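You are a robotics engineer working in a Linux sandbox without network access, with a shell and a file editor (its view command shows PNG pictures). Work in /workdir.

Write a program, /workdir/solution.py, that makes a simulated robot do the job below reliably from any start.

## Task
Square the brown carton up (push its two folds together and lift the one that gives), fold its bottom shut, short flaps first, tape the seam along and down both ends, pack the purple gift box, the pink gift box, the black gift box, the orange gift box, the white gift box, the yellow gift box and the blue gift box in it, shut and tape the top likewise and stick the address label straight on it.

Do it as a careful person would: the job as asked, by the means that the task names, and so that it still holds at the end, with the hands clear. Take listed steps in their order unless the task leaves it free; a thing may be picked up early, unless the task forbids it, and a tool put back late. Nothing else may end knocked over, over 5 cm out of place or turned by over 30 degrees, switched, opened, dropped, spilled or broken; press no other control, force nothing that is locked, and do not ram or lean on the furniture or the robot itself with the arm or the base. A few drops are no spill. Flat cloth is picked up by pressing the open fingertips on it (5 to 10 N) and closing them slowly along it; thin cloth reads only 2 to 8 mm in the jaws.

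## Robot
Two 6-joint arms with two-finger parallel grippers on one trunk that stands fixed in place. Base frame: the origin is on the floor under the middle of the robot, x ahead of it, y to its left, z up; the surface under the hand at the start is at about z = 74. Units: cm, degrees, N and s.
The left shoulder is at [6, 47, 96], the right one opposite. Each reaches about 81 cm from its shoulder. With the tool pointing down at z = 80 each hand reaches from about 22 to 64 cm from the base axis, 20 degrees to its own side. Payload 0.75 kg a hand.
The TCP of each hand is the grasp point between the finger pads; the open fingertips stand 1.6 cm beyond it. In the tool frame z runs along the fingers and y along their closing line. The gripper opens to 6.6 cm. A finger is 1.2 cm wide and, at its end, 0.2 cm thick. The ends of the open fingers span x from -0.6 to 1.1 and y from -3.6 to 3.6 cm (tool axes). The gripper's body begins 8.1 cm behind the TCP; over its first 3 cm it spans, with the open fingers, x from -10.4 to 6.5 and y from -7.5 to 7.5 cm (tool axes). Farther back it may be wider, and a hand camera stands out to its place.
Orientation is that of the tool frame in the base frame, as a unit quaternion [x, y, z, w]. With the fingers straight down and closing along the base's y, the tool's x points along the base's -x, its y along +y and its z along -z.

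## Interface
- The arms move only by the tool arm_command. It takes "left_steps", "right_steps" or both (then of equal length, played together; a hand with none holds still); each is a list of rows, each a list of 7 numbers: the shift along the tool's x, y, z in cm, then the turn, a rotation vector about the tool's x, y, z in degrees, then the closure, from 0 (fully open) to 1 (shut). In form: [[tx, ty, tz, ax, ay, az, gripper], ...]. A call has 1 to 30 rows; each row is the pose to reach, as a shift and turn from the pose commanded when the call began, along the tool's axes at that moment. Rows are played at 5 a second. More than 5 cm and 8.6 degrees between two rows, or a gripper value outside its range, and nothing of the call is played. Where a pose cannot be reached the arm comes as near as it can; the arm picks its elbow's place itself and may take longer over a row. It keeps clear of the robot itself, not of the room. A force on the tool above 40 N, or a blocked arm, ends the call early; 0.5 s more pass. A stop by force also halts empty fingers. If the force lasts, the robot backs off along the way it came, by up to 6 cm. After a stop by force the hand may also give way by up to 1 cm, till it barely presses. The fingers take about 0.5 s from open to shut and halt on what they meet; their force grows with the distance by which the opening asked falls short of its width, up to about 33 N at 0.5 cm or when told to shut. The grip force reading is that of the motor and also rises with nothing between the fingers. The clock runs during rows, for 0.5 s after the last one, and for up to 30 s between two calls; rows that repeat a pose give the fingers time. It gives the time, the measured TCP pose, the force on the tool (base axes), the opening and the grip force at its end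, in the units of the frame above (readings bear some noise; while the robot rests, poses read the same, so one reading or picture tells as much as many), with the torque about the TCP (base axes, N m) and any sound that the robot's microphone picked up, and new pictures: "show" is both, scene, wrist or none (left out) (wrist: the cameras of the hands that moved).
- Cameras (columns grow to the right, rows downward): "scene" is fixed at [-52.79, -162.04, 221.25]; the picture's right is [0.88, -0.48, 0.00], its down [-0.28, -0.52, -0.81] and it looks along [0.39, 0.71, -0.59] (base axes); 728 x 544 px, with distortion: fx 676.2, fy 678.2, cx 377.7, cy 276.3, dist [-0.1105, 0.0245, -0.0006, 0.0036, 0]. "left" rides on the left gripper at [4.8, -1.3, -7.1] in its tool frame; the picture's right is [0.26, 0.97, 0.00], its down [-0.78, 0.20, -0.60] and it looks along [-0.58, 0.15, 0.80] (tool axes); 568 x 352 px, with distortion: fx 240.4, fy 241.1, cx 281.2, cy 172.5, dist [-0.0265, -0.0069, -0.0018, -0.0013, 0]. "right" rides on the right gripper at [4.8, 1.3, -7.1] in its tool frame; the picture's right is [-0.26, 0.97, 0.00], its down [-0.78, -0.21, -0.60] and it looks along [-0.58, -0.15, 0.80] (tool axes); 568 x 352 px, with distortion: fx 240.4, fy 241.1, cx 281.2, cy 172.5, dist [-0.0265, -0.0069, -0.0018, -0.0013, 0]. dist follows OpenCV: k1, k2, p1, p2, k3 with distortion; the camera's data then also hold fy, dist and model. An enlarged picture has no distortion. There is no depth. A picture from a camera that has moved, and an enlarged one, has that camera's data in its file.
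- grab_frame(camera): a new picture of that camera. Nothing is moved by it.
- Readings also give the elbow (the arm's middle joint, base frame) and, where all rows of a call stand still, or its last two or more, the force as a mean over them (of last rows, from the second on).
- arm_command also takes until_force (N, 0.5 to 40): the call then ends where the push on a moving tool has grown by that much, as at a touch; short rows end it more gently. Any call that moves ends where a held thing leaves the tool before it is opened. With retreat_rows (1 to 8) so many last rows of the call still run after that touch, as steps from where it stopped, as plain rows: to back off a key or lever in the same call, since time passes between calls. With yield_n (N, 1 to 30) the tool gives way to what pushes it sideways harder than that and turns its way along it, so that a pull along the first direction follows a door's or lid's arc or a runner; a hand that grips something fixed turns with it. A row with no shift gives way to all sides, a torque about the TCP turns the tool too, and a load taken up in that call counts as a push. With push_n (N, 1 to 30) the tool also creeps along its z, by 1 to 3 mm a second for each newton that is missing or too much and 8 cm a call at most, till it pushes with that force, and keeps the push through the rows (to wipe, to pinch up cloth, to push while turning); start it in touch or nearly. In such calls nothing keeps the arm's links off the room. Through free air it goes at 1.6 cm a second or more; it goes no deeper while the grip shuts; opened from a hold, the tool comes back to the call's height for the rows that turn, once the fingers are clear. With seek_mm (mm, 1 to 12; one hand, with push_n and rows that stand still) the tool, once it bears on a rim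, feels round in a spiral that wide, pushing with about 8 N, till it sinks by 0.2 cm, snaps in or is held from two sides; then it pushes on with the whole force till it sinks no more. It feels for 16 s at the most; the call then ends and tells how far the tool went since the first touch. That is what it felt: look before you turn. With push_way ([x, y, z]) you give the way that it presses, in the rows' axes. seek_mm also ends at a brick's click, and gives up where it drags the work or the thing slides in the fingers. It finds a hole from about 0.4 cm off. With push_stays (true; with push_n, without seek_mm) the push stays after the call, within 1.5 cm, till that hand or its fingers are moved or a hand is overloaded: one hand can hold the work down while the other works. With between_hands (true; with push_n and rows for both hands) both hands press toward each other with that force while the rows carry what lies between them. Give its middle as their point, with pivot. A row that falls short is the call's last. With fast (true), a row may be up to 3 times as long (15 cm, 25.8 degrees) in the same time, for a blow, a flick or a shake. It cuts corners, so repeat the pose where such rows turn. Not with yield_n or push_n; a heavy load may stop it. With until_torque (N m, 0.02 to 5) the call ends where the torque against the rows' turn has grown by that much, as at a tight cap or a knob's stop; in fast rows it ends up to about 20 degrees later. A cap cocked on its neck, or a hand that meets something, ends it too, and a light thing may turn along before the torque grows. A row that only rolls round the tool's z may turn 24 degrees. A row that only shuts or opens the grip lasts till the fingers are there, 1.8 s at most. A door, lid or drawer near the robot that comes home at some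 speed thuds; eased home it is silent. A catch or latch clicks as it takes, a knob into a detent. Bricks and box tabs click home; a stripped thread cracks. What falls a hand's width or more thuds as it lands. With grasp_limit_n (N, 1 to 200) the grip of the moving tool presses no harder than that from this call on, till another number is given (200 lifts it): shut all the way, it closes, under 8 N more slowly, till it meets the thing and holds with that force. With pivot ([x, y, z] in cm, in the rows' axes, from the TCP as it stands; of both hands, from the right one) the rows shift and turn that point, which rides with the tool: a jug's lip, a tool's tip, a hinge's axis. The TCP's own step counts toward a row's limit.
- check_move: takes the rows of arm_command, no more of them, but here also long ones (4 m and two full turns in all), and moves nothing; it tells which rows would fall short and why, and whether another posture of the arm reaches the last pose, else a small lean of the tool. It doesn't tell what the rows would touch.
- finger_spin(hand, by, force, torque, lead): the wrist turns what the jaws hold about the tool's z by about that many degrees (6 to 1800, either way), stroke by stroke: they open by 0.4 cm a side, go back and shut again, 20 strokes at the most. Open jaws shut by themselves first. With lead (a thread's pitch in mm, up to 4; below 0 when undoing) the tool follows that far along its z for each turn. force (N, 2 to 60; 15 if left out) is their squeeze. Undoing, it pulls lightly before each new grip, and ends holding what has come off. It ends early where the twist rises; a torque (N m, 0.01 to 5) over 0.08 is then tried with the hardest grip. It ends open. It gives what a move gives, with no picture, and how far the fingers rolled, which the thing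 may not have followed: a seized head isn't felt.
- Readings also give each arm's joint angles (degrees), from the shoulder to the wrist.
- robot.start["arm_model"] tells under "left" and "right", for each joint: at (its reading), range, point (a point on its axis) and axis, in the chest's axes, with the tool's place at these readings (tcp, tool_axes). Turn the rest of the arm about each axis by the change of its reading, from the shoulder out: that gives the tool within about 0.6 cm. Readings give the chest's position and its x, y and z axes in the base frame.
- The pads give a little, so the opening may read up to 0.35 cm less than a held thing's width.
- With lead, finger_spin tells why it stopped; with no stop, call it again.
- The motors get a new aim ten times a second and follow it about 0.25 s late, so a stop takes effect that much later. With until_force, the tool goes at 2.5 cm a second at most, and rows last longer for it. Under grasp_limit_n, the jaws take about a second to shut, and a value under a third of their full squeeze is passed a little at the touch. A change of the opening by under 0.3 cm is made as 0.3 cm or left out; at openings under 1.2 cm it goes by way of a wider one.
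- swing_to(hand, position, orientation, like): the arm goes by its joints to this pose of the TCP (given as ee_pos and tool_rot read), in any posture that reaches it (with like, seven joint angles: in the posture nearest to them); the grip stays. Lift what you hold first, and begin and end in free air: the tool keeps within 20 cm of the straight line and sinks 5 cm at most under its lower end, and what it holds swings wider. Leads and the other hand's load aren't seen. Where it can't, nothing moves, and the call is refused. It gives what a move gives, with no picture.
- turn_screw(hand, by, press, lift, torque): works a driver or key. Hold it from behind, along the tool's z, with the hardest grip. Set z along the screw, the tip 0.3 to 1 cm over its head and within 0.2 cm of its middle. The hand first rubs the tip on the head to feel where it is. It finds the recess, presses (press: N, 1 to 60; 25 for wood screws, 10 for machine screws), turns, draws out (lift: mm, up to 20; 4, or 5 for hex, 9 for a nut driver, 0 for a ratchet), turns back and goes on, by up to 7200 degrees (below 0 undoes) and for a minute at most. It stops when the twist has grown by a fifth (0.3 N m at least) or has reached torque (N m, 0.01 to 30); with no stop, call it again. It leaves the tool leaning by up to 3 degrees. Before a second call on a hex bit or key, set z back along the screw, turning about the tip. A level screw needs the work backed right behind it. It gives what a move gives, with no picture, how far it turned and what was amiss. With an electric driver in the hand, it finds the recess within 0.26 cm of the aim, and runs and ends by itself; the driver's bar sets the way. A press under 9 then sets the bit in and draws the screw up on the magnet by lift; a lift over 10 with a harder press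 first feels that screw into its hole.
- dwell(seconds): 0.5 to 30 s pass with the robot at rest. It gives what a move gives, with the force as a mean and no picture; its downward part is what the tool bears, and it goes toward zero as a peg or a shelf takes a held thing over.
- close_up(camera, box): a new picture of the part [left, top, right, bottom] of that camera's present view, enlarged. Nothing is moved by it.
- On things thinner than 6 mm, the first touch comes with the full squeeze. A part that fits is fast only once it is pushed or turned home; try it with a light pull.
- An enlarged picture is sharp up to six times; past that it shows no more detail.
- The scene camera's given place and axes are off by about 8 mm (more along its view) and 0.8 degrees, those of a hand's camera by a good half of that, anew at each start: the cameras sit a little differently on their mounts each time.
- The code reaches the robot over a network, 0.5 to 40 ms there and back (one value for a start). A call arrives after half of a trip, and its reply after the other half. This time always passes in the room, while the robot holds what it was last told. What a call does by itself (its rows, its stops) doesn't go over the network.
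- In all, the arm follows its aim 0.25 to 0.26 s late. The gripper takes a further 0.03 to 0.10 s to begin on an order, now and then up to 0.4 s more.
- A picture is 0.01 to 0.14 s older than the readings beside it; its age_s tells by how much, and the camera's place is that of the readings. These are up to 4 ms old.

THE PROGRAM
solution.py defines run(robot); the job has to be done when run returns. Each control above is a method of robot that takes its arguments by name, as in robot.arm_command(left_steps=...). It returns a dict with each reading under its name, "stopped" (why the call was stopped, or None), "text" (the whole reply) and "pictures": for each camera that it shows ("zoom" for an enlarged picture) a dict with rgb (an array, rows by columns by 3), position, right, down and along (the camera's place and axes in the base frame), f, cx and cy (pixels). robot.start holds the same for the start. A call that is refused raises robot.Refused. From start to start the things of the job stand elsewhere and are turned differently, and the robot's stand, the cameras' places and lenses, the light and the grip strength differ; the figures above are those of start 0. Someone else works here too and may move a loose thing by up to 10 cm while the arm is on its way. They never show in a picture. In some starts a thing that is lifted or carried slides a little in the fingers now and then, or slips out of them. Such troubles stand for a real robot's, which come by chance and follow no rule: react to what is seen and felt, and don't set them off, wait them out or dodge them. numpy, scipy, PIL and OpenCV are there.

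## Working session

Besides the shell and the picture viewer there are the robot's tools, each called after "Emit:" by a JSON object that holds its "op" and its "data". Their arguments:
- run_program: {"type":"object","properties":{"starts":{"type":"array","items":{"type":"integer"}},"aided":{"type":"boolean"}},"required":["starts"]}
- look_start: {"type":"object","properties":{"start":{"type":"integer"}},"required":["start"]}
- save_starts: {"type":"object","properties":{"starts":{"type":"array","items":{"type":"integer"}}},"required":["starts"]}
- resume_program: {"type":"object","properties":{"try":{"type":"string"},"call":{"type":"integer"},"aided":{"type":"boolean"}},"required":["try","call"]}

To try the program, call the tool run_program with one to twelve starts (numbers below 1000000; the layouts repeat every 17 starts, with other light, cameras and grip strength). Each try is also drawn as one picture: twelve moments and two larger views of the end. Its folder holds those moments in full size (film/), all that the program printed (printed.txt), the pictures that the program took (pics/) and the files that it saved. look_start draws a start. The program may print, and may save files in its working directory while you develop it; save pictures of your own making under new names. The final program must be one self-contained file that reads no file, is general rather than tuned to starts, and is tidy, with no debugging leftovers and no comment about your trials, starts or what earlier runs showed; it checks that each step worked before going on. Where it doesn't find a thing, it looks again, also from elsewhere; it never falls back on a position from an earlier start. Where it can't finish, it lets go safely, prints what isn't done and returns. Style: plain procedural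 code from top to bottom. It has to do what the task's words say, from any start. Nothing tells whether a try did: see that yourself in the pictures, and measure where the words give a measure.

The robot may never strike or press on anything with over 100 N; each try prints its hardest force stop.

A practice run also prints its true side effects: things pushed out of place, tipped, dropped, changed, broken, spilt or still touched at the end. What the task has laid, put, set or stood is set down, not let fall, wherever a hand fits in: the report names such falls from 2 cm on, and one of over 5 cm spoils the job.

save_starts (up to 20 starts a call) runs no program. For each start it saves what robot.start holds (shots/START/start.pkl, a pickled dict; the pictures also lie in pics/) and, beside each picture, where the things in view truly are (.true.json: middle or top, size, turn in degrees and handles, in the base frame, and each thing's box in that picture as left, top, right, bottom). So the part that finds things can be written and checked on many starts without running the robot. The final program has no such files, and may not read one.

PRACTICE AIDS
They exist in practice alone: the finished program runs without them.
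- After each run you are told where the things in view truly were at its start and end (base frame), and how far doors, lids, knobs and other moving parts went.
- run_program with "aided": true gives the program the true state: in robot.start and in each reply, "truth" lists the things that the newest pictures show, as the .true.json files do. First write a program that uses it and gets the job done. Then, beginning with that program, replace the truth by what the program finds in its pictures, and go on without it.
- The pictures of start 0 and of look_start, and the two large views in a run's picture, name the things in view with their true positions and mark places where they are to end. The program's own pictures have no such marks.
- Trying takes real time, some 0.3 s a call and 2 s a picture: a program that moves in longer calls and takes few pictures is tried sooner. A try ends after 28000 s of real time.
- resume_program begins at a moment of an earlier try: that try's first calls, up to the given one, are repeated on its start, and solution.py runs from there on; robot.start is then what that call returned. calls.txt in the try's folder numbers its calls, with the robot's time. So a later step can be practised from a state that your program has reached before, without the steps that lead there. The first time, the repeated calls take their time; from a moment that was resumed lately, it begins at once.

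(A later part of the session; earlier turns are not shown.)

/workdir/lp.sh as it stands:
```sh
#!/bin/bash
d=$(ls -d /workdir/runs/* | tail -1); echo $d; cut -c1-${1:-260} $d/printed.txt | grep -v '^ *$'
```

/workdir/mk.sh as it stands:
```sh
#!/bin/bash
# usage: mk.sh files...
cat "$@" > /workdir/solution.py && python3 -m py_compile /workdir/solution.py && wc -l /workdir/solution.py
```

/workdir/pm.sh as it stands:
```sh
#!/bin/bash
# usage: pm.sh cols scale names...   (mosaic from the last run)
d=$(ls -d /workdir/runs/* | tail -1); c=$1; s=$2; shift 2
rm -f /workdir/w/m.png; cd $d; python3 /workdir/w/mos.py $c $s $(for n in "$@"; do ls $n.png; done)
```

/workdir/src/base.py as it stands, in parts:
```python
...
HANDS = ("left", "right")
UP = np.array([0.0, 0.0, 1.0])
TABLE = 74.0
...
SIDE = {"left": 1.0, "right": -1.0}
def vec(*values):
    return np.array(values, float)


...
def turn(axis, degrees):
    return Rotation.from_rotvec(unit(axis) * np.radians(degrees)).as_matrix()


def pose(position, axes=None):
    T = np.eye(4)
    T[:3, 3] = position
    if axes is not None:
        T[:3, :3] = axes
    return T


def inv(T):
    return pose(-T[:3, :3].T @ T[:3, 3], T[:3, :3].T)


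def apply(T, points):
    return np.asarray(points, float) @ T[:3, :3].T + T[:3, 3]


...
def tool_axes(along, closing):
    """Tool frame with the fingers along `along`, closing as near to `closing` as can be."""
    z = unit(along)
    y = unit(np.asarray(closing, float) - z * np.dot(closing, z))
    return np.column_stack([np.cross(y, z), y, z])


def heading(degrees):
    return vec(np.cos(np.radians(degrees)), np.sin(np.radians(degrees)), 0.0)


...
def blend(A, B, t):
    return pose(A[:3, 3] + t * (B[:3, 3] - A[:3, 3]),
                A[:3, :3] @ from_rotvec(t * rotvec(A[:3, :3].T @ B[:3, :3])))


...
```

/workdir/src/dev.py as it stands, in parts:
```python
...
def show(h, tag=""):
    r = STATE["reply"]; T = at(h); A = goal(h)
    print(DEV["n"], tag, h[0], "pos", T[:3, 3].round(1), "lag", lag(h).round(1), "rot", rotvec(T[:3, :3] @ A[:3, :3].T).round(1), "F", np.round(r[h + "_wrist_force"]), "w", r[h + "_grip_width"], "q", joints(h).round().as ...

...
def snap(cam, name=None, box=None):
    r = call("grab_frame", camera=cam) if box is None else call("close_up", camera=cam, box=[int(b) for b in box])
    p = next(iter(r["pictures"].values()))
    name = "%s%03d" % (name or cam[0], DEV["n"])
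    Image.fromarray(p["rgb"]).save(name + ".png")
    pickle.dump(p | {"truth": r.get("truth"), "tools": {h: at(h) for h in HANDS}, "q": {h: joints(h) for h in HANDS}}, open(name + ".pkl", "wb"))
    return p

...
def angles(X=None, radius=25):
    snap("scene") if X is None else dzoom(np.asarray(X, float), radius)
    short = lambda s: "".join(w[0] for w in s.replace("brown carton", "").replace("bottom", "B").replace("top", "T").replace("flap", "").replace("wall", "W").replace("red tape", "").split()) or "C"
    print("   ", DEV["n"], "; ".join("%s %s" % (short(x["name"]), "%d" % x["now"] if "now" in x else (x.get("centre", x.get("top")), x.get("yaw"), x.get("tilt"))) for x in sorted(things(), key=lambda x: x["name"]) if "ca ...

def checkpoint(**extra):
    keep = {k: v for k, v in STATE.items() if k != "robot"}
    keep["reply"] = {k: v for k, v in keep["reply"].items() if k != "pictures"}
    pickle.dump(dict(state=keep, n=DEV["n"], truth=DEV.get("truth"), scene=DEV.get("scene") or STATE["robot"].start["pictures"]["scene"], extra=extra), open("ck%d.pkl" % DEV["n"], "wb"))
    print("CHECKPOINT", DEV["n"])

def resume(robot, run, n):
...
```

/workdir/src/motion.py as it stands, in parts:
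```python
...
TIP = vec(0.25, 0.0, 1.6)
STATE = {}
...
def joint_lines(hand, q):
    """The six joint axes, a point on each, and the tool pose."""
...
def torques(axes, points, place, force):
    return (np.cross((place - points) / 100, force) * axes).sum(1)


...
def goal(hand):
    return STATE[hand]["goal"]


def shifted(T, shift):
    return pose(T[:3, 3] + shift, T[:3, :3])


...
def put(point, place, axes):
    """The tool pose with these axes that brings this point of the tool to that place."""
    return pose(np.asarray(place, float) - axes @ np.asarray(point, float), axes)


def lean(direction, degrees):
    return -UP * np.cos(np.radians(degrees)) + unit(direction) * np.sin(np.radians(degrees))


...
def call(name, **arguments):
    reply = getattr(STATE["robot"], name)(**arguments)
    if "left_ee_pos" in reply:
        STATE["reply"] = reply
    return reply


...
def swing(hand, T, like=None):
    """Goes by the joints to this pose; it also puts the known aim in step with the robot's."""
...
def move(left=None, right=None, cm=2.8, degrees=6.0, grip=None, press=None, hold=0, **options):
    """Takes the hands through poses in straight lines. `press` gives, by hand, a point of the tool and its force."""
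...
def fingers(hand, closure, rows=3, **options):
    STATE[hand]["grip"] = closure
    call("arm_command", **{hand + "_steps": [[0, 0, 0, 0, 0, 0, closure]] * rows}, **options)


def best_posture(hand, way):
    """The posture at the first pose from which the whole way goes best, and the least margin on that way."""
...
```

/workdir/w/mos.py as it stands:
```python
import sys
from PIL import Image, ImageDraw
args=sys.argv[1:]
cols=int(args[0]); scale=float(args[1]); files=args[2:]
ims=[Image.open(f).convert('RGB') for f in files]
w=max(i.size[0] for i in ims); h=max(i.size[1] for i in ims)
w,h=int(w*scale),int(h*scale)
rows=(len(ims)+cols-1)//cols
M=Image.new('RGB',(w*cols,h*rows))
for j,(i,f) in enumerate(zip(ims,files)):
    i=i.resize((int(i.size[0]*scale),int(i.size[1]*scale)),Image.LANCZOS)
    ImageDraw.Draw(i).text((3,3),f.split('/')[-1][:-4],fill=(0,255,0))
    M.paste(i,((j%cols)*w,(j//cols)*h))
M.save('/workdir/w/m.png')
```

```bash
cd /workdir && ./lp.sh 220; ./pm.sh 3 0.55 'z0*'
```

```text
/workdir/runs/028_start14
    35 C ([44.8, -1.5, 74.2], -93.0, 0); bB 0; bT 0; bW 94; lB 0; lW 85; rT -1; rW 85
{'name': 'brown carton', 'centre': [44.8, -1.5, 74.2], 'size': [24.0, 10.1, 0.4], 'yaw': -93.0, 'tilt': 0, 'foot_top_z': [74.0, 74.3]}
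CHECKPOINT 35
left [ 28.46   8.19 117.03 -83.65 -29.96  13.18] 22.791501594836674
right [ 28.18   2.04 125.37 -74.54 -25.84   6.71] 23.522457290538696
    39 C ([44.8, -1.5, 74.2], -93.0, 0); bW 94; lB 0; lT 0; lW 85; rB 0; rT -1; rW 85
40  l pos [44.9 13.2 83.4] lag [ 0.3  0.6 -0.1] rot [ 0.1 -0.1  0.5] F [-3.  7.  3.] w 6.56 q [ 31  31 119 -46 -39 -29]
40  r pos [ 43.4 -16.1  83.3] lag [ 0.2 -0.5 -0.1] rot [-0.1  0.3 -0.8] F [-4. -6.  2.] w 6.59 q [ 31  28 127 -35 -41 -37]
41  l pos [45.1 12.9 83.4] lag [ 0.4  0.7 -0.1] rot [0.1 0.  0.9] F [-4.  6.  3.] w 6.56 q [ 31  31 119 -46 -39 -29]
41  r pos [ 43.6 -15.9  83.2] lag [ 0.4 -0.8 -0.2] rot [-0.3  0.7 -1.3] F [-3. -8.  2.] w 6.59 q [ 31  28 127 -34 -40 -36]
42  l pos [44.9 12.2 83.3] lag [ 0.3  0.5 -0.1] rot [ 0.3 -0.   0.5] F [-4.  7.  4.] w 6.56 q [ 32  32 118 -45 -38 -29]
42  r pos [ 43.5 -15.   83.4] lag [ 0.2 -0.4 -0.1] rot [-0.   0.5 -0.6] F [-4. -5.  2.] w 6.59 q [ 32  28 126 -34 -40 -36]
43  l pos [44.8 11.6 83.4] lag [ 0.2  0.4 -0.1] rot [ 0.2 -0.2  0.3] F [-4.  8.  4.] w 6.56 q [ 33  32 117 -45 -38 -29]
43  r pos [ 43.4 -14.4  83.4] lag [ 0.1 -0.3 -0. ] rot [-0.   0.5 -0.6] F [-3. -6.  3.] w 6.59 q [ 33  28 125 -33 -39 -37]
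44  l pos [44.7 11.1 83.4] lag [ 0.2  0.4 -0.1] rot [ 0.4 -0.2  0.2] F [-5.  6.  3.] w 6.56 q [ 34  32 117 -44 -37 -29]
44  r pos [ 43.4 -13.9  83.5] lag [ 0.1 -0.3 -0. ] rot [ 0.1  0.4 -0.5] F [-4. -5.  2.] w 6.59 q [ 34  29 125 -32 -39 -37]
CHECKPOINT 44
45  l pos [44.6 10.8 92.3] lag [-0.   0.1 -0.1] rot [0.1 0.4 0. ] F [-0.  2. -3.] w 6.56 q [ 34  19 116 -62 -29  -7]
45  r pos [ 43.3 -13.7  92.1] lag [ 0.  -0.1 -0.2] rot [-0.   0.1  0.1] F [-0. -2. -4.] w 6.59 q [ 34  14 124 -48 -27 -19]
    46 C ([46.2, 0.1, 79.7], -86.0, 27); bB 0; bW 126; lB 0; lW 54; rB 1; rT -1; rW 54
47  l pos [42.8  9.2 92.7] lag [ 0.   0.1 -0. ] rot [0.1 0.2 0. ] F [-7.  4.  1.] w 6.56 q [  32   23   98 -117  -46   75]
47  r pos [ 41.5 -15.4  92.6] lag [ 0.  -0.2 -0.2] rot [-0.4  0.1 -0.5] F [-6. -3.  0.] w 6.59 q [  26   15  112 -112  -43   69]
    48 C ([44.7, 1.0, 77.7], -93.0, 17); bB 0; bW 124; lB 0; lW 55; rB 1; rT -1; rW 55
49  l pos [40.7  7.2 92.6] lag [0.3 0.1 0.3] rot [-0.3 -0.5  0.4] F [-5.  4.  3.] w 6.56 q [  29   40   76 -116  -82  117]
49  r pos [ 39.2 -17.3  92.3] lag [-0.  -0.1 -0.1] rot [-0.2 -0.1  0.3] F [-7. -3. -0.] w 6.59 q [  19   29   98 -117  -81  106]
    50 C ([41.4, 3.4, 78.3], -102.0, 20); bW 144; i ([37.6, 7.3, 86.5], -102.0, None); lB 0; lW 35; rB 1; rT -1; rW 35
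51  l pos [40.7  7.2 89.2] lag [0.2 0.1 0.4] rot [-0.5 -0.3  0.2] F [ 2. -0.  4.] w 6.53 q [  29   44   77 -115  -80  112]
51  r pos [ 39.2 -17.4  88.7] lag [-0.  -0.2 -0. ] rot [ 0.1 -0.3  0.2] F [ 1. -2.  2.] w 6.59 q [  18   33   99 -116  -79  101]
    52 C ([41.9, 7.0, 78.3], -101.0, 20); bW 161; fB 0; lB 0; lW 18; rB 1; rT -1; rW 18
    54 C ([41.8, 6.2, 74.2], -101.0, 0); bW 136; i ([37.4, 7.0, 82.8], -101.0, None); lB 0; lT 0; lW 43; rT -1; rW 43
    56 C ([41.8, 6.2, 74.2], -101.0, 0); bT 0; bW 136; i ([37.4, 7.0, 82.8], -101.0, None); lB 0; lT 0; lW 43; rW 43
CHECKPOINT 56
```

View /workdir/w/m.png

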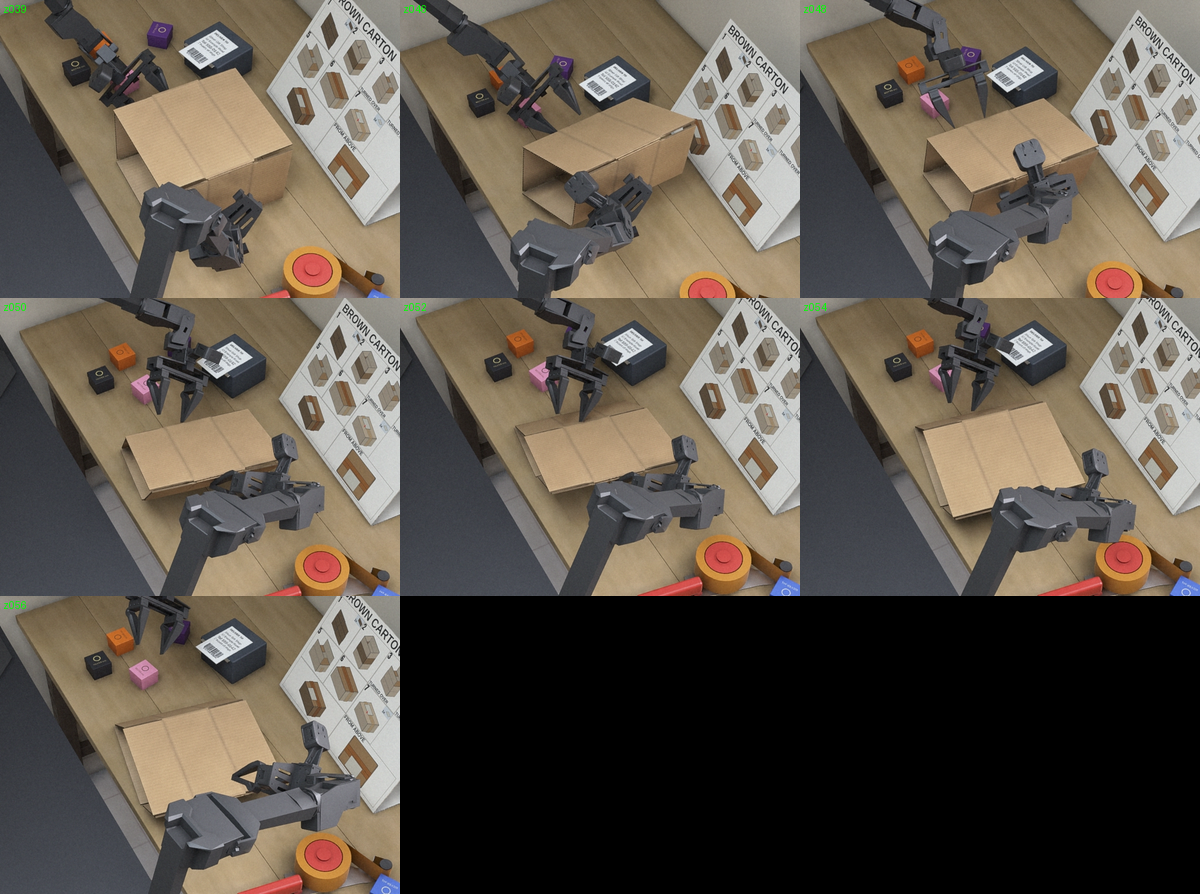

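```bash
cd /workdir && cat > w/t10.py <<'E'
import pickle,sys
exec(open('/workdir/src/base.py').read()); exec(open('/workdir/src/motion.py').read())
np.set_printoptions(precision=2, suppress=True, linewidth=200)
for h,q,qa,qm,sl,F,M,n,load in pickle.load(open(sys.argv[1],'rb')):
    ax,pts,T=joint_lines(h,qm)
    tau=torques(ax,pts,T[:3,3],np.array(F))+ax@M
    print(n,h[0],'err',qm-q,'aim-m',qa-qm,'slack',sl.round(1),'tau',tau)
E
python3 w/t10.py runs/028_start14/log.pkl
```

```text
33 l err [ 0.06 -0.01  0.05  0.35 -0.23 -0.19] aim-m [-0.18 -2.3   0.1  -0.37  0.4  -0.04] slack [-1. -1.  1. -1.  1. -1.] tau [-0.51  0.15 -1.9   0.3  -1.26  0.04]
34 l err [ 0.03 -0.04  0.24  0.17 -0.28  0.05] aim-m [-0.15 -2.02 -0.92 -0.14  0.43  0.18] slack [-1. -1. -1. -1.  1.  1.] tau [-0.03  1.3   0.93 -0.22 -0.11  0.01]
34 r err [-0.2   0.01  0.12  0.36 -0.01 -0.36] aim-m [ 0.08 -2.25 -0.83 -0.18  0.1   0.53] slack [-1. -1. -1. -1.  1.  1.] tau [-0.09  1.25  1.07 -0.35  0.12  0.01]
38 l err [ 0.19 -0.27  0.24  0.13  0.4  -0.15] aim-m [-0.07  0.06 -0.8   0.14 -0.77 -0.02] slack [ 1.  1. -1.  1. -1. -1.] tau [ 0.32 -0.34  1.11 -0.3  -0.03 -0.04]
38 r err [-0.09 -0.12  0.01 -0.76  0.07  0.57] aim-m [ 0.21 -0.05 -0.54  0.98 -0.45 -0.74] slack [ 1.  1. -1.  1. -1. -1.] tau [ 0.39 -0.88  0.53 -0.2  -0.24  0.02]
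40 l err [-0.72 -0.05  0.34  0.07 -0.18 -0.39] aim-m [ 0.84 -0.18 -0.91  0.19  0.12  0.22] slack [ 1.  1. -1.  1.  1. -1.] tau [-1.79 -1.02  1.13  0.12 -0.05  0.05]
40 r err [-0.6  -0.02  0.21  0.1   0.12  0.08] aim-m [ 0.72 -0.17 -0.75  0.13 -0.19 -0.25] slack [ 1.  1. -1.  1.  1. -1.] tau [-1.23 -0.5   1.48  0.1   0.06  0.06]
41 l err [-0.87 -0.08  0.33  0.3  -0.08 -0.32] aim-m [ 0.99 -0.15 -0.9  -0.03  0.02  0.15] slack [ 1.  1. -1.  1.  1. -1.] tau [-1.11 -1.03  1.05  0.01 -0.19  0.02]
41 r err [-0.86 -0.1   0.29  0.2   0.53  0.34] aim-m [ 0.98 -0.09 -0.83  0.03 -0.6  -0.51] slack [ 1.  1. -1.  1.  1. -1.] tau [-1.78 -0.05  1.87  0.18  0.35  0.07]
42 l err [-0.61 -0.    0.21 -0.02  0.03 -0.28] aim-m [ 0.73 -0.23 -0.78  0.28 -0.09  0.11] slack [ 1.  1. -1.  1.  1. -1.] tau [-1.31 -1.03  1.35 -0.14 -0.03 -0.08]
42 r err [-0.47 -0.07  0.04 -0.17  0.28  0.54] aim-m [ 0.59 -0.12 -0.59  0.39 -0.34 -0.71] slack [ 1.  1. -1.  1.  1. -1.] tau [-0.6  -0.63  1.32 -0.07 -0.15  0.06]
43 l err [-0.48 -0.02  0.28  0.08 -0.1  -0.54] aim-m [ 0.6  -0.21 -0.85  0.18  0.05  0.37] slack [ 1.  1. -1.  1.  1. -1.] tau [-1.79 -0.96  1.46 -0.04  0.13 -0.04]
43 r err [-0.31 -0.17  0.21  0.09  0.26  0.4 ] aim-m [ 0.43 -0.02 -0.76  0.13 -0.33 -0.56] slack [ 1.  1. -1.  1.  1. -1.] tau [-1.06 -1.03  1.05  0.05 -0.23  0.08]
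44 l err [-0.5  -0.11  0.3  -0.16  0.05 -0.37] aim-m [ 0.62 -0.13 -0.87  0.42 -0.1   0.21] slack [ 1.  1. -1.  1.  1. -1.] tau [-0.57 -0.79  1.63 -0.31 -0.07 -0.08]
44 r err [-0.34 -0.16  0.24 -0.09  0.05  0.49] aim-m [ 0.46 -0.04 -0.79  0.31 -0.12 -0.65] slack [ 1.  1. -1.  1.  1. -1.] tau [-0.21 -0.53  1.44 -0.17 -0.18  0.06]
45 l err [-0.1  -0.06 -0.03 -0.83  0.13  0.97] aim-m [ 0.22 -2.09 -0.6   0.9  -0.14 -0.68] slack [ 1. -1. -1. -1.  1.  1.] tau [-0.61  1.81  1.73 -0.21  0.54  0.03]
45 r err [-0.23  0.25  0.15 -0.09 -0.35 -0.13] aim-m [ 0.35 -2.25 -0.78  0.12  0.32  0.42] slack [ 1. -1. -1. -1.  1.  1.] tau [-0.43  1.83  1.74 -0.17  0.62  0.01]
47 l err [-0.18  0.01 -0.02 -0.13 -0.24  0.18] aim-m [ 0.06 -0.27 -0.65  0.32  0.04  0.06] slack [-1.  1. -1. -1. -1.  1.] tau [ 0.83 -0.11  1.95 -0.44 -1.04  0.03]
47 r err [-0.1  -0.12  0.31 -0.27  0.42  0.35] aim-m [-0.02 -0.07 -0.95  0.43 -0.64 -0.11] slack [-1.  1. -1. -1. -1.  1.] tau [ 0.7   0.08  1.83 -0.38 -0.75  0.07]
49 l err [-0.29 -0.35  0.1   0.12  0.18 -0.25] aim-m [ 0.17 -0.01 -0.76  0.41 -0.43  0.42] slack [-1.  1. -1.  1. -1.  1.] tau [ 0.69 -1.39  0.54 -0.18 -1.12 -0.06]
49 r err [-0.01  0.08 -0.07 -0.3  -0.11 -0.08] aim-m [-0.11 -0.34 -0.55  0.79 -0.18  0.25] slack [-1.  1. -1.  1. -1.  1.] tau [ 1.08  0.32  1.99 -0.97 -1.03 -0.11]
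51 l err [-0.29 -0.37  0.07  0.29 -0.15 -0.3 ] aim-m [ 0.17 -0.    0.02  0.23  0.21  0.01] slack [-1.  1.  1.  1.  1. -1.] tau [-0.75 -2.09 -1.45  0.64 -0.1  -0.03]
51 r err [-0.21 -0.06  0.18 -0.16 -0.11 -0.59] aim-m [ 0.09 -0.21 -0.05  0.63  0.12  0.3 ] slack [-1.  1.  1.  1.  1. -1.] tau [-0.74 -0.69 -0.53  0.09 -0.16 -0.07]
53 l err [ 0.01 -0.04  0.03  0.25  0.13 -0.03] aim-m [-0.13 -2.58  0.07  0.02 -0.41 -0.26] slack [-1. -1.  1. -1. -1. -1.] tau [-1.73  0.79 -1.58  0.44  1.98  0.05]
53 r err [-0.01 -0.04 -0.08  0.19  0.02  0.08] aim-m [-0.11 -2.27  0.22  0.02 -0.33 -0.38] slack [-1. -1.  1. -1. -1. -1.] tau [-1.04  0.91 -1.21  0.39  1.53  0.06]
55 l err [ 0.01 -0.18  0.32  0.38  0.18 -0.08] aim-m [-0.13 -2.27 -0.98 -0.06 -0.42  0.25] slack [-1. -1. -1. -1. -1.  1.] tau [ 0.09  1.2   0.62 -0.35  0.41 -0.01]
55 r err [ 0.05  0.1  -0.1   0.34 -0.09  0.09] aim-m [-0.17 -2.23 -0.54 -0.05 -0.19  0.08] slack [-1. -1. -1. -1. -1.  1.] tau [ 0.05  1.2   0.82 -0.52  0.4   0.01]
```

```bash
cd /workdir && cat > w/e15.py <<'E'

def trial(robot):
    e = resume(robot, 28, 44); C0 = e["C0"]
    angles(C0[:3, 3], 24); snap("left"); snap("right")
    u = C0[:3, 0]
    for k in range(3):
        move(left=shifted(goal("left"), -0.5 * u), right=shifted(goal("right"), 0.5 * u)); show("left"); show("right")
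    angles(C0[:3, 3], 24); snap("left"); snap("right")
E
./mk.sh src/base.py src/motion.py src/dev.py w/e15.py
```

```text
385 /workdir/solution.py
```

Emit:
{"op": "resume_program", "data": {"try": "028_start14", "call": 44, "aided": true}}

```text
start 14: the program ran to its end; ended at 62 s after 9 calls; force stops 0; side effects: order carton is still touched; order carton left is still touched; order carton right bottom is still touched; picture: runs/029_start14/film.png
truly, at the start (base frame, cm): brown carton middle [45.9, 2.7, 74.2], turned -89.0 degrees; purple gift box middle [57.8, 40.5, 75.9], turned -136.0 degrees; brown carton inside top [41.4, 2.6, 82.8], turned -89.0 degrees; pink gift box middle [43.4, 30.6, 75.9], turned -79.0 degrees; black gift box middle [35.3, 38.9, 75.9], turned 1.0 degrees; orange gift box middle [43.5, 44.0, 75.9], turned 94.0 degrees; white gift box middle [33.1, -46.1, 75.9], turned 173.0 degrees; yellow gift box middle [46.2, -47.7, 75.9], turned 86.0 degrees; blue gift box middle [57.9, -45.5, 75.9], turned 121.0 degrees; address label middle [62.5, 25.3, 81.5], turned -79.0 degrees; brown carton left bottom flap middle [36.9, 6.1, 74.9], turned to 0.0 degrees (shut 90.0, open 0.0); brown carton back bottom flap middle [36.8, -14.4, 75.2], turned to 0.0 degrees (shut 90.0, open 0.0); brown carton left wall middle [45.9, 6.2, 74.9], turned to 2.0 degrees (shut 90.0, open 0.0); brown carton right bottom flap middle [37.2, -17.9, 74.5], turned to -0.0 degrees (shut 90.0, open 0.0); brown carton front bottom flap middle [36.5, 2.5, 74.2], turned to 0.0 degrees (shut 90.0, open 0.0); brown carton back wall middle [46.2, -14.3, 75.2], turned to 178.0 degrees (shut 90.0, open 0.0)
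truly, at the end (base frame, cm): brown carton middle [46.3, -1.3, 80.1], turned -88.0 degrees; purple gift box middle [57.8, 40.5, 75.9], turned -136.0 degrees; brown carton inside top [41.7, 2.8, 87.6], turned -88.0 degrees; pink gift box middle [43.4, 30.6, 75.9], turned -79.0 degrees; black gift box middle [35.3, 38.9, 75.9], turned 1.0 degrees; orange gift box middle [43.5, 44.0, 75.9], turned 94.0 degrees; white gift box middle [33.1, -46.1, 75.9], turned 173.0 degrees; yellow gift box middle [46.2, -47.7, 75.9], turned 86.0 degrees; blue gift box middle [57.8, -46.2, 75.9], turned 118.0 degrees; address label middle [62.5, 25.3, 81.5], turned -79.0 degrees; brown carton left wall middle [45.9, 7.7, 82.7], turned to 48.4 degrees (shut 90.0, open 0.0); brown carton left bottom flap middle [36.9, 7.3, 82.7], turned to -0.0 degrees (shut 90.0, open 0.0); brown carton right wall middle [46.8, -13.6, 94.4], turned to 48.3 degrees (shut 90.0, open 0.0); brown carton left top flap middle [54.9, 8.0, 82.7], turned to -0.0 degrees (shut 90.0, open 0.0); brown carton right bottom flap middle [37.8, -13.1, 94.6], turned to 10.6 degrees (shut 90.0, open 0.0); brown carton front bottom flap middle [36.9, -1.6, 80.1], turned to 1.1 degrees (shut 90.0, open 0.0)
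truly, parts that move: brown carton left bottom flap turns from 90 (shut) to 0 (open) degrees: 0 at the start, 0 to 0 on the way, -0 at the end; brown carton back bottom flap turns from 90 (shut) to 0 (open) degrees: 0 at the start, -0.4 to 0 on the way, -0.4 at the end; brown carton left wall turns from 90 (shut) to 0 (open) degrees: 2 at the start, 2 to 85.6 on the way, 48.4 at the end; brown carton right bottom flap turns from 90 (shut) to 0 (open) degrees: -0 at the start, -0.5 to 10.6 on the way, 10.6 at the end; brown carton front bottom flap turns from 90 (shut) to 0 (open) degrees: 0 at the start, 0 to 1.1 on the way, 1.1 at the end; brown carton back wall turns from 90 (shut) to 0 (open) degrees: 178 at the start, 94.4 to 178 on the way, 126.8 at the end; brown carton back top flap turns from 90 (shut) to 0 (open) degrees: 0 at the start, 0 to 0 on the way, 0 at the end; brown carton right wall turns from 90 (shut) to 0 (open) degrees: 85.5 at the start, 48.3 to 85.6 on the way, 48.3 at the end
    45 C ([45.8, -1.2, 79.3], -89.0, 26); bW 126; fB 1; lB 0; lW 53; rB 3; rT -1; rW 53
48  l pos [44.8 10.7 83.3] lag [ 0.3  0.5 -0.2] rot [0.4 0.2 0.8] F [-4.  7.  4.] w 6.56 q [ 34  32 116 -43 -36 -29]
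48  r pos [ 43.5 -13.4  83.5] lag [ 0.2 -0.3  0. ] rot [ 0.   0.  -0.5] F [-5. -8.  4.] w 6.59 q [ 34  29 124 -31 -39 -37]
49  l pos [45.1 10.6 83.2] lag [ 0.6  0.9 -0.2] rot [0.6 0.  1.4] F [-4. 12.  4.] w 6.56 q [ 34  33 116 -42 -36 -29]
49  r pos [ 43.9 -13.2  83.6] lag [ 0.6 -0.7  0.2] rot [ 0.3  0.2 -1.2] F [ -6. -12.   5.] w 6.59 q [ 35  29 123 -30 -38 -37]
50  l pos [45.3 10.5 83.1] lag [ 0.9  1.4 -0.3] rot [0.8 0.1 1.8] F [-5. 16.  4.] w 6.56 q [ 35  33 115 -42 -35 -30]
50  r pos [ 44.2 -13.   83.9] lag [ 0.8 -1.   0.4] rot [ 0.9  0.4 -2. ] F [ -6. -15.   8.] w 6.59 q [ 35  29 123 -30 -38 -37]
    51 C ([46.3, -1.3, 80.1], -88.0, 30); fB 1; i ([41.6, 2.8, 87.6], -88.0, None); lB 0; lT 0; lW 48; rB 10; rW 48
```

```bash
cd /workdir && ./lp.sh 220; ./pm.sh 3 0.7 z045 l046 r047 z051 l052 r053
```

```text
/workdir/runs/029_start14
    45 C ([45.8, -1.2, 79.3], -89.0, 26); bW 126; fB 1; lB 0; lW 53; rB 3; rT -1; rW 53
48  l pos [44.8 10.7 83.3] lag [ 0.3  0.5 -0.2] rot [0.4 0.2 0.8] F [-4.  7.  4.] w 6.56 q [ 34  32 116 -43 -36 -29]
48  r pos [ 43.5 -13.4  83.5] lag [ 0.2 -0.3  0. ] rot [ 0.   0.  -0.5] F [-5. -8.  4.] w 6.59 q [ 34  29 124 -31 -39 -37]
49  l pos [45.1 10.6 83.2] lag [ 0.6  0.9 -0.2] rot [0.6 0.  1.4] F [-4. 12.  4.] w 6.56 q [ 34  33 116 -42 -36 -29]
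49  r pos [ 43.9 -13.2  83.6] lag [ 0.6 -0.7  0.2] rot [ 0.3  0.2 -1.2] F [ -6. -12.   5.] w 6.59 q [ 35  29 123 -30 -38 -37]
50  l pos [45.3 10.5 83.1] lag [ 0.9  1.4 -0.3] rot [0.8 0.1 1.8] F [-5. 16.  4.] w 6.56 q [ 35  33 115 -42 -35 -30]
50  r pos [ 44.2 -13.   83.9] lag [ 0.8 -1.   0.4] rot [ 0.9  0.4 -2. ] F [ -6. -15.   8.] w 6.59 q [ 35  29 123 -30 -38 -37]
    51 C ([46.3, -1.3, 80.1], -88.0, 30); fB 1; i ([41.6, 2.8, 87.6], -88.0, None); lB 0; lT 0; lW 48; rB 10; rW 48
```

View /workdir/w/m.png

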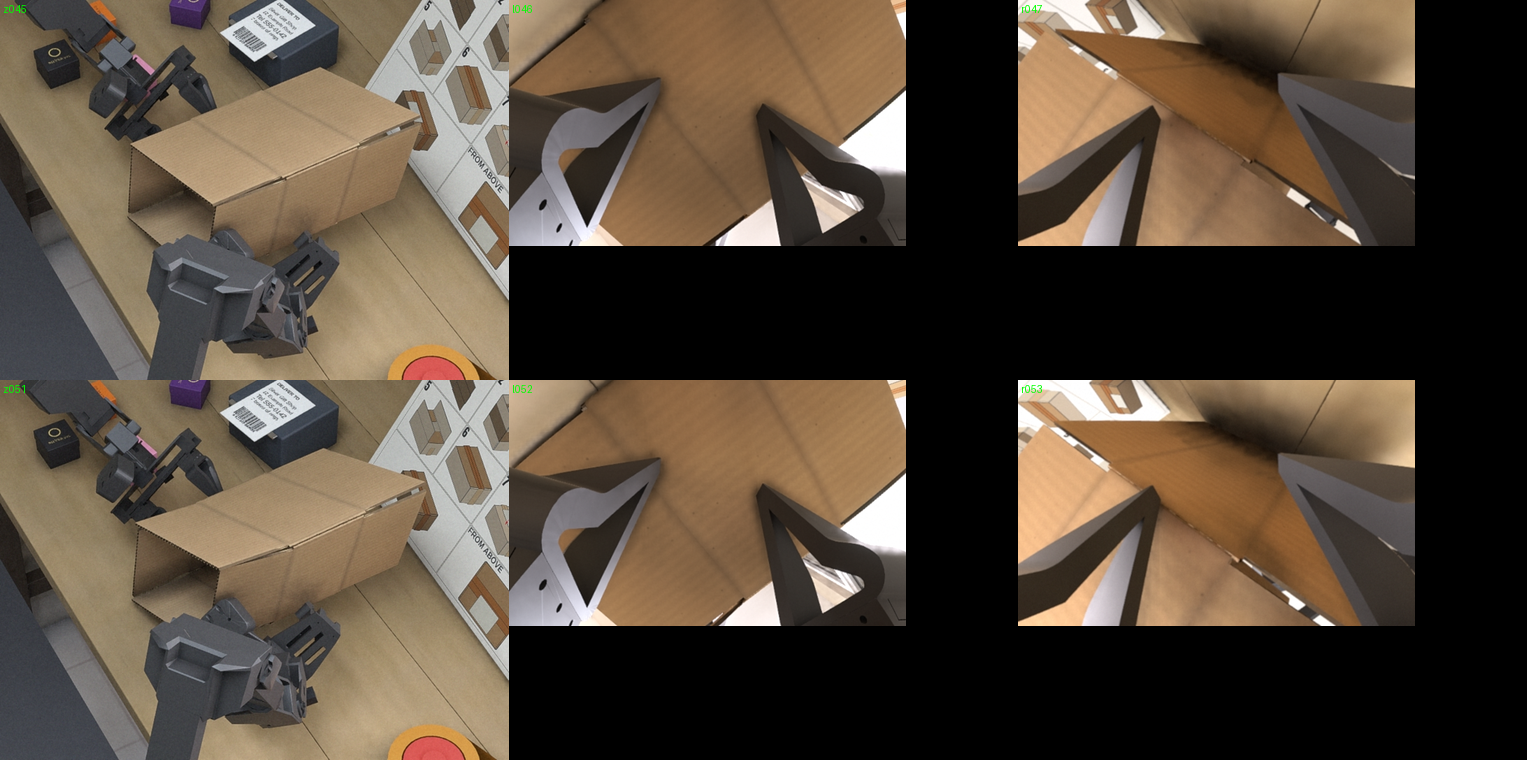

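```bash
cd /workdir && cat > w/e16.py <<'E'

def stand_up(C0, C1, h="right", slant=25, dip=12):
    """C0: lying, x=u, y=up, z=away."""
    s = SIDE[h]
    u, v = C0[:3, 0], C0[:3, 2]
    spot = apply(C0, (s * 4.5, 8.5, -11.2))
    best = None
    for roll in (1, -1):
        R = tool_axes(v * np.cos(np.radians(slant)) - s * u * np.sin(np.radians(slant)), roll * UP)
        G = inv(C0) @ pose(spot, R)
        first = pose(spot, turn(u, dip) @ R)
        over = pose(C1[:3, 3], turn(C1[:3, 0], 11) @ C1[:3, :3])
        end = pose((C1 @ G)[:3, 3], (over @ G)[:3, :3])
        way = [shifted(first, -R[:, 2] * 7 + UP * 12), shifted(first, -R[:, 2] * 7), first]
        for t in np.linspace(0, 1, 7):
            B = blend(first, end, t)
            way.append(pose((*B[:2, 3], np.interp(t, [0, 0.5, 1], [first[2, 3] + 5, end[2, 3] + 4.5, end[2, 3] + 2])), B[:3, :3]))
        way.append(shifted(C1 @ G, -0.3 * UP))
        q, m = best_posture(h, way); print(roll, q, m)
        if best is None or m > best[0]: best = m, q, way
    m, q, way = best
    STATE[h]["grip"] = 0.0
    swing(h, way[0], q); move(**{h: way[1]}); move(**{h: way[2]}, cm=1.5); angles(C0[:3, 3], 30); snap(h)
    fingers(h, 1, 6, grasp_limit_n=20); show(h)
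    for part in (way[3:4], way[4:7], way[7:10], way[10:]):
        move(**{h: part}, cm=1.5, degrees=4); show(h); angles(C1[:3, 3], 30)
    fingers(h, 0.3, 4)
    move(**{h: shifted(goal(h), -goal(h)[:3, 2] * 4 + 5 * UP)})

def trial(robot):
    C0 = resume(robot, 28, 35)["C0"]
    C0 = shifted(C0, -1.5 * C0[:3, 0])
    C1 = pose((39, -6, TABLE + 13.9), turn(C0[:3, 0], 90) @ C0[:3, :3])
    move(left=shifted(goal("left"), vec(-5, 10, 5)))
    stand_up(C0, C1)
    angles(C1[:3, 3], 30); checkpoint(C=C1)
E
./mk.sh src/base.py src/motion.py src/dev.py w/e16.py
```

```text
413 /workdir/solution.py
```

Emit:
{"op": "resume_program", "data": {"try": "028_start14", "call": 35, "aided": true}}

```text
start 14: the program ran to its end; ended at 72 s after 18 calls; force stops 0; side effects: none; picture: runs/030_start14/film.png
truly, at the start (base frame, cm): brown carton middle [45.9, 2.7, 74.2], turned -89.0 degrees; purple gift box middle [57.8, 40.5, 75.9], turned -136.0 degrees; brown carton inside top [41.4, 2.6, 82.8], turned -89.0 degrees; pink gift box middle [43.4, 30.6, 75.9], turned -79.0 degrees; black gift box middle [35.3, 38.9, 75.9], turned 1.0 degrees; orange gift box middle [43.5, 44.0, 75.9], turned 94.0 degrees; white gift box middle [33.1, -46.1, 75.9], turned 173.0 degrees; yellow gift box middle [46.2, -47.7, 75.9], turned 86.0 degrees; blue gift box middle [57.9, -45.5, 75.9], turned 121.0 degrees; address label middle [62.5, 25.3, 81.5], turned -79.0 degrees; brown carton left bottom flap middle [36.9, 6.1, 74.9], turned to 0.0 degrees (shut 90.0, open 0.0); brown carton back bottom flap middle [36.8, -14.4, 75.2], turned to 0.0 degrees (shut 90.0, open 0.0); brown carton left wall middle [45.9, 6.2, 74.9], turned to 2.0 degrees (shut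 90.0, open 0.0); brown carton right bottom flap middle [37.2, -17.9, 74.5], turned to -0.0 degrees (shut 90.0, open 0.0); brown carton front bottom flap middle [36.5, 2.5, 74.2], turned to 0.0 degrees (shut 90.0, open 0.0); brown carton back wall middle [46.2, -14.3, 75.2], turned to 178.0 degrees (shut 90.0, open 0.0)
truly, at the end (base frame, cm): brown carton middle [30.5, -2.0, 87.6], turned -94.0 degrees; purple gift box middle [57.8, 40.5, 75.9], turned -136.0 degrees; brown carton inside top [39.1, -2.6, 92.1], turned -94.0 degrees; pink gift box middle [43.4, 30.6, 75.9], turned -79.0 degrees; black gift box middle [35.3, 38.9, 75.9], turned 1.0 degrees; orange gift box middle [43.5, 44.0, 75.9], turned 94.0 degrees; white gift box middle [33.1, -46.1, 75.9], turned 173.0 degrees; yellow gift box middle [46.2, -47.7, 75.9], turned 86.0 degrees; blue gift box middle [57.8, -46.2, 75.9], turned 118.0 degrees; address label middle [62.5, 25.3, 81.5], turned -79.0 degrees; brown carton back bottom flap middle [47.6, -6.4, 97.0], turned to -4.0 degrees (shut 90.0, open 0.0); brown carton right bottom flap middle [38.0, -16.4, 96.6], turned to -0.5 degrees (shut 90.0, open 0.0); brown carton back wall middle [47.3, -6.4, 87.6], turned to 101.1 degrees (shut 90.0, open 0.0); brown carton front bottom flap middle [30.6, -2.0, 97.0], turned to 1.1 degrees (shut 90.0, open 0.0); brown carton right wall middle [38.0, -16.4, 87.6], turned to 78.9 degrees (shut 90.0, open 0.0); brown carton left bottom flap middle [39.8, 7.9, 96.6], turned to -0.0 degrees (shut 90.0, open 0.0)
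truly, parts that move: brown carton left bottom flap turns from 90 (shut) to 0 (open) degrees: 0 at the start, 0 to 0 on the way, -0 at the end; brown carton back bottom flap turns from 90 (shut) to 0 (open) degrees: 0 at the start, -10.3 to 0.6 on the way, -4 at the end; brown carton left wall turns from 90 (shut) to 0 (open) degrees: 2 at the start, 2 to 85.5 on the way, 85.5 at the end; brown carton right bottom flap turns from 90 (shut) to 0 (open) degrees: -0 at the start, -0.5 to -0 on the way, -0.5 at the end; brown carton front bottom flap turns from 90 (shut) to 0 (open) degrees: 0 at the start, 0 to 1.1 on the way, 1.1 at the end; brown carton back wall turns from 90 (shut) to 0 (open) degrees: 178 at the start, 93.5 to 178 on the way, 101.1 at the end; brown carton back top flap turns from 90 (shut) to 0 (open) degrees: 0 at the start, 0 to 0 on the way, 0 at the end; brown carton right wall turns from 90 (shut) to 0 (open) degrees: 85.5 at the start, 74.6 to 86.5 on the way, 78.9 at the end
[  74   18  122 -114   58   58]
    44 C ([41.2, -1.1, 76.7], -94.0, 11); bB -2; bW 94; fB 1; i ([38.5, -1.1, 86.0], -94.0, None); lB 0; rB 0; rW 85
45  r pos [ 40.4  -9.  103.7] lag [ 0.1 -0.1  0.1] rot [-0.5 -0.6  0.6] F [-3. -5. -2.] w 0.3 q [ 52   6  96 -16  38 -35]
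    46 C ([36.2, 0.0, 83.3], -94.0, 45); bB -7; bW 104; fB 1; i ([39.2, -0.2, 92.6], -94.0, None); lB 0; rB 0; rW 75
47  r pos [ 47.3 -10.9 100.9] lag [ 0.   0.  -0.2] rot [-0.1  0.1  0. ] F [-5. -2. -1.] w 0.27 q [ 32  35  51  26  87 -53]
    48 C ([30.2, -1.2, 88.8], -95.0, 90); bB -10; bW 105; fB 1; i ([38.8, -1.7, 93.4], -95.0, None); lB 0; rB 0; rW 74
49  r pos [ 47.2 -10.9  99. ] lag [-0.1  0.1  0.2] rot [ 0.3 -0.   0.2] F [8. 5. 3.] w 0.3 q [ 34  28  67  21  70 -58]
    50 C ([30.5, -2.0, 87.6], -94.0, 90); bB -2; bW 101; fB 1; i ([39.1, -2.6, 92.1], -94.0, None); lB 0; rB 0; rW 78
    53 C ([30.5, -2.0, 87.6], -94.0, 90); bB -4; bW 101; fB 1; i ([39.1, -2.6, 92.1], -94.0, None); lB 0; rB 0; rW 78
CHECKPOINT 53
```

```bash
cd /workdir && ./lp.sh 220 | head -8; ./pm.sh 4 0.45 'z0*' 'r0*'
```

```text
/workdir/runs/030_start14
1 None -99.0
-1 [ 84.92   1.62 127.57 -99.21  61.88  43.97] 23.88844724378471
    40 C ([44.8, -1.5, 74.2], -93.0, 0); bB 0; bT 0; bW 94; fB 1; lB 0; rB 0; rW 85
42  r pos [33.6 -6.6 91.7] lag [0.3 0.3 0.6] rot [-0.7 -1.7  0.4] F [-0. -2.  8.] w 0.78 q [  74   26  123 -119   62   66]
43  r pos [33.4 -6.9 96.1] lag [ 0.2 -0.  -0. ] rot [-0.1 -0.  -0.4] F [ 1.  2. -5.] w 0.27 q [  74   18  122 -114   58   58]
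    44 C ([41.2, -1.1, 76.7], -94.0, 11); bB -2; bW 94; fB 1; i ([38.5, -1.1, 86.0], -94.0, None); lB 0; rB 0; rW 85
45  r pos [ 40.4  -9.  103.7] lag [ 0.1 -0.1  0.1] rot [-0.5 -0.6  0.6] F [-3. -5. -2.] w 0.3 q [ 52   6  96 -16  38 -35]
```

View /workdir/w/m.png

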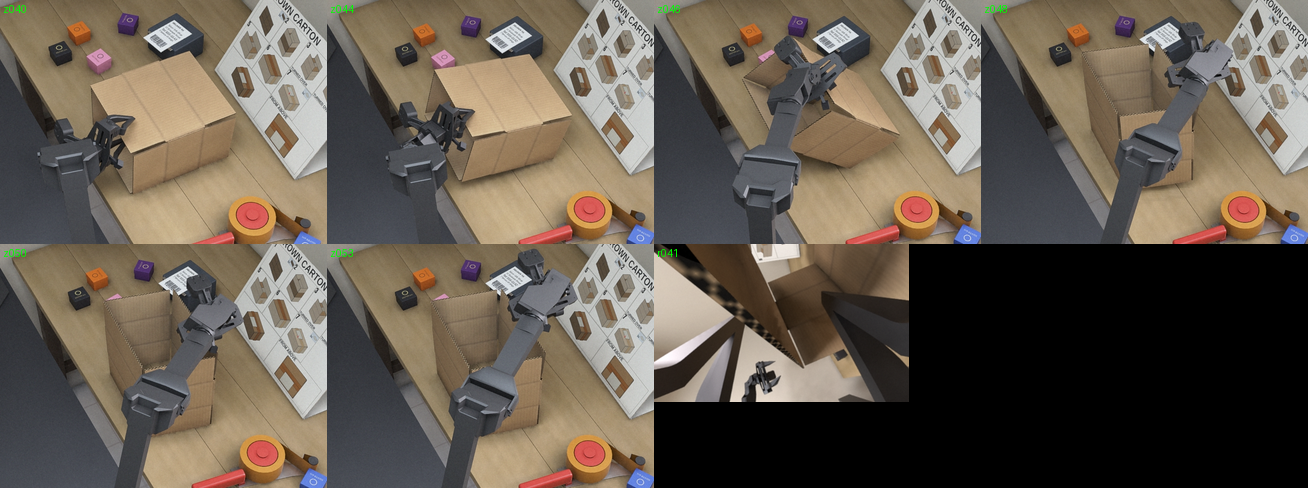

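```bash
cd /workdir
cat > w/e17.py <<'E'

def flap_way(h, hinge, n, angles_, r=5.5, tilt=33, closing=None):
    out = []
    for a in angles_:
        along = UP * np.cos(np.radians(a)) + n * np.sin(np.radians(a))
        outer = UP * np.sin(np.radians(a)) - n * np.cos(np.radians(a))
        out.append(put(TIP, hinge + r * along + 0.5 * outer, tool_axes(lean(n, tilt), closing)))
    return out

def trial(robot):
    resume(robot, 30, 53)
    mid = vec(38.9, -4.2, 92.4); u = heading(86)
    ways = {}
    for h in HANDS:
        s = SIDE[h]; n = -s * heading(86 - 11)
        best = None
        for roll in (1, -1):
            W = flap_way(h, mid + s * 12.1 * u, n, np.arange(-20, 131, 10), closing=roll * n)
            W = [shifted(W[0], UP * 8 - n * 2)] + W
            q, m = best_posture(h, W); print(h, roll, q, m)
            if best is None or m > best[0]: best = m, q, W
        ways[h] = best[2]
        move(**{h: shifted(goal(h), UP * 5)}, grip={h: 1.0})
        swing(h, best[2][0], best[1])
    L, R = ways["left"], ways["right"]
    checkpoint()
    for a, b in ((1, 3), (3, 7), (7, 10), (10, 13), (13, 15), (15, 17)):
        move(left=L[a:b], right=R[a:b], cm=1.0); show("left"); show("right"); angles(mid, 24)
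    checkpoint()
    move(left=shifted(L[-1], UP * 15 + u * 5), right=shifted(R[-1], UP * 15 - u * 5)); angles(mid, 24)
    call("dwell", seconds=20); angles(mid, 24)
    checkpoint()
E
./mk.sh src/base.py src/motion.py src/dev.py w/e17.py
```

```text
409 /workdir/solution.py
```

Emit:
{"op": "resume_program", "data": {"try": "030_start14", "call": 53, "aided": true}}

```text
start 14: the program ran to its end; ended at 111 s after 20 calls; force stops 0; side effects: none; picture: runs/031_start14/film.png
truly, at the start (base frame, cm): brown carton middle [45.9, 2.7, 74.2], turned -89.0 degrees; purple gift box middle [57.8, 40.5, 75.9], turned -136.0 degrees; brown carton inside top [41.4, 2.6, 82.8], turned -89.0 degrees; pink gift box middle [43.4, 30.6, 75.9], turned -79.0 degrees; black gift box middle [35.3, 38.9, 75.9], turned 1.0 degrees; orange gift box middle [43.5, 44.0, 75.9], turned 94.0 degrees; white gift box middle [33.1, -46.1, 75.9], turned 173.0 degrees; yellow gift box middle [46.2, -47.7, 75.9], turned 86.0 degrees; blue gift box middle [57.9, -45.5, 75.9], turned 121.0 degrees; address label middle [62.5, 25.3, 81.5], turned -79.0 degrees; brown carton left bottom flap middle [36.9, 6.1, 74.9], turned to 0.0 degrees (shut 90.0, open 0.0); brown carton back bottom flap middle [36.8, -14.4, 75.2], turned to 0.0 degrees (shut 90.0, open 0.0); brown carton left wall middle [45.9, 6.2, 74.9], turned to 2.0 degrees (shut 90.0, open 0.0); brown carton right bottom flap middle [37.2, -17.9, 74.5], turned to -0.0 degrees (shut 90.0, open 0.0); brown carton front bottom flap middle [36.5, 2.5, 74.2], turned to 0.0 degrees (shut 90.0, open 0.0); brown carton back wall middle [46.2, -14.3, 75.2], turned to 178.0 degrees (shut 90.0, open 0.0)
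truly, at the end (base frame, cm): purple gift box middle [57.8, 40.5, 75.9], turned -136.0 degrees; pink gift box middle [43.4, 30.6, 75.9], turned -79.0 degrees; black gift box middle [35.3, 38.9, 75.9], turned 1.0 degrees; orange gift box middle [43.5, 44.0, 75.9], turned 94.0 degrees; white gift box middle [33.1, -46.1, 75.9], turned 173.0 degrees; yellow gift box middle [46.2, -47.7, 75.9], turned 86.0 degrees; blue gift box middle [57.8, -46.2, 75.9], turned 118.0 degrees; address label middle [62.5, 25.3, 81.5], turned -79.0 degrees; brown carton back wall middle [36.6, -6.2, 88.5], turned to 124.6 degrees (shut 90.0, open 0.0); brown carton back top flap middle [45.9, -5.0, 88.5], turned to 0.5 degrees (shut 90.0, open 0.0); brown carton back bottom flap middle [27.3, -7.3, 89.3], turned to -10.2 degrees (shut 90.0, open 0.0); brown carton left top flap middle [43.5, 11.8, 81.5], turned to -0.8 degrees (shut 90.0, open 0.0); brown carton left wall middle [34.6, 10.7, 81.5], turned to 55.4 degrees (shut 90.0, open 0.0); brown carton right wall middle [37.4, -13.4, 81.3], turned to 55.4 degrees (shut 90.0, open 0.0); brown carton right top flap middle [46.4, -12.4, 81.2], turned to -0.3 degrees (shut 90.0, open 0.0); brown carton right bottom flap middle [28.5, -14.4, 81.3], turned to 1.0 degrees (shut 90.0, open 0.0)
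truly, parts that move: brown carton left bottom flap turns from 90 (shut) to 0 (open) degrees: 0 at the start, 0 to 0 on the way, 0 at the end; brown carton back bottom flap turns from 90 (shut) to 0 (open) degrees: 0 at the start, -29.3 to 0 on the way, -10.2 at the end; brown carton left wall turns from 90 (shut) to 0 (open) degrees: 2 at the start, 2 to 86.6 on the way, 55.4 at the end; brown carton right bottom flap turns from 90 (shut) to 0 (open) degrees: -0 at the start, -0.5 to 1 on the way, 1 at the end; brown carton front bottom flap turns from 90 (shut) to 0 (open) degrees: 0 at the start, 0 to 1.1 on the way, 1.1 at the end; brown carton back wall turns from 90 (shut) to 0 (open) degrees: 178 at the start, 93.4 to 178 on the way, 124.6 at the end; brown carton back top flap turns from 90 (shut) to 0 (open) degrees: 0 at the start, 0 to 0.5 on the way, 0.5 at the end; brown carton right wall turns from 90 (shut) to 0 (open) degrees: 85.5 at the start, 55.4 to 86.6 on the way, 55.4 at the end
  -0.1] F [2. 1. 3.] w 0.0 q [ 39  12 103  30  40  35]
    65 bB -10; bT 0; bW 112; i ([31.1, -1.0, 82.8], -84.0, None); lT 0; lW 67; rT 0; rW 67
66  l pos [38.7  3.4 92.6] lag [-0.1 -0.1  0.3] rot [-0.3 -0.4 -0.1] F [ 1. -3.  4.] w 0.0 q [43 30 79 34 59 13]
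66  r pos [ 39.4 -12.   92.3] lag [-0.1  0.  -0. ] rot [ 0.  -0.1  0.2] F [1. 1. 3.] w 0.0 q [ 39  14 105  32  38  32]
    67 bB -10; bT 0; bW 112; i ([31.1, -1.0, 82.8], -84.0, None); lT 0; lW 67; rT 0; rW 67
68  l pos [38.9  4.1 90.9] lag [-0.1 -0.2  0.3] rot [-0.3 -0.3 -0.2] F [ 1. -3.  4.] w 0.0 q [42 30 82 36 57 10]
68  r pos [ 39.3 -12.8  90.5] lag [ 0.   0.  -0.1] rot [ 0.  -0.1  0.2] F [1. 0. 3.] w 0.0 q [ 38  15 108  35  35  27]
    69 bB -10; bT 0; bW 124; i ([31.0, 2.8, 82.8], -83.0, None); lT 0; lW 55; rT 0; rW 55
CHECKPOINT 69
    71 bB -10; bT 0; bW 124; i ([31.0, 2.9, 82.8], -83.0, None); lT 0; lW 55; rT 0; rW 55
    73 bB -10; bT 0; bW 124; i ([31.0, 2.9, 82.8], -83.0, None); lT 0; lW 55; rT 0; rW 55
CHECKPOINT 73
```

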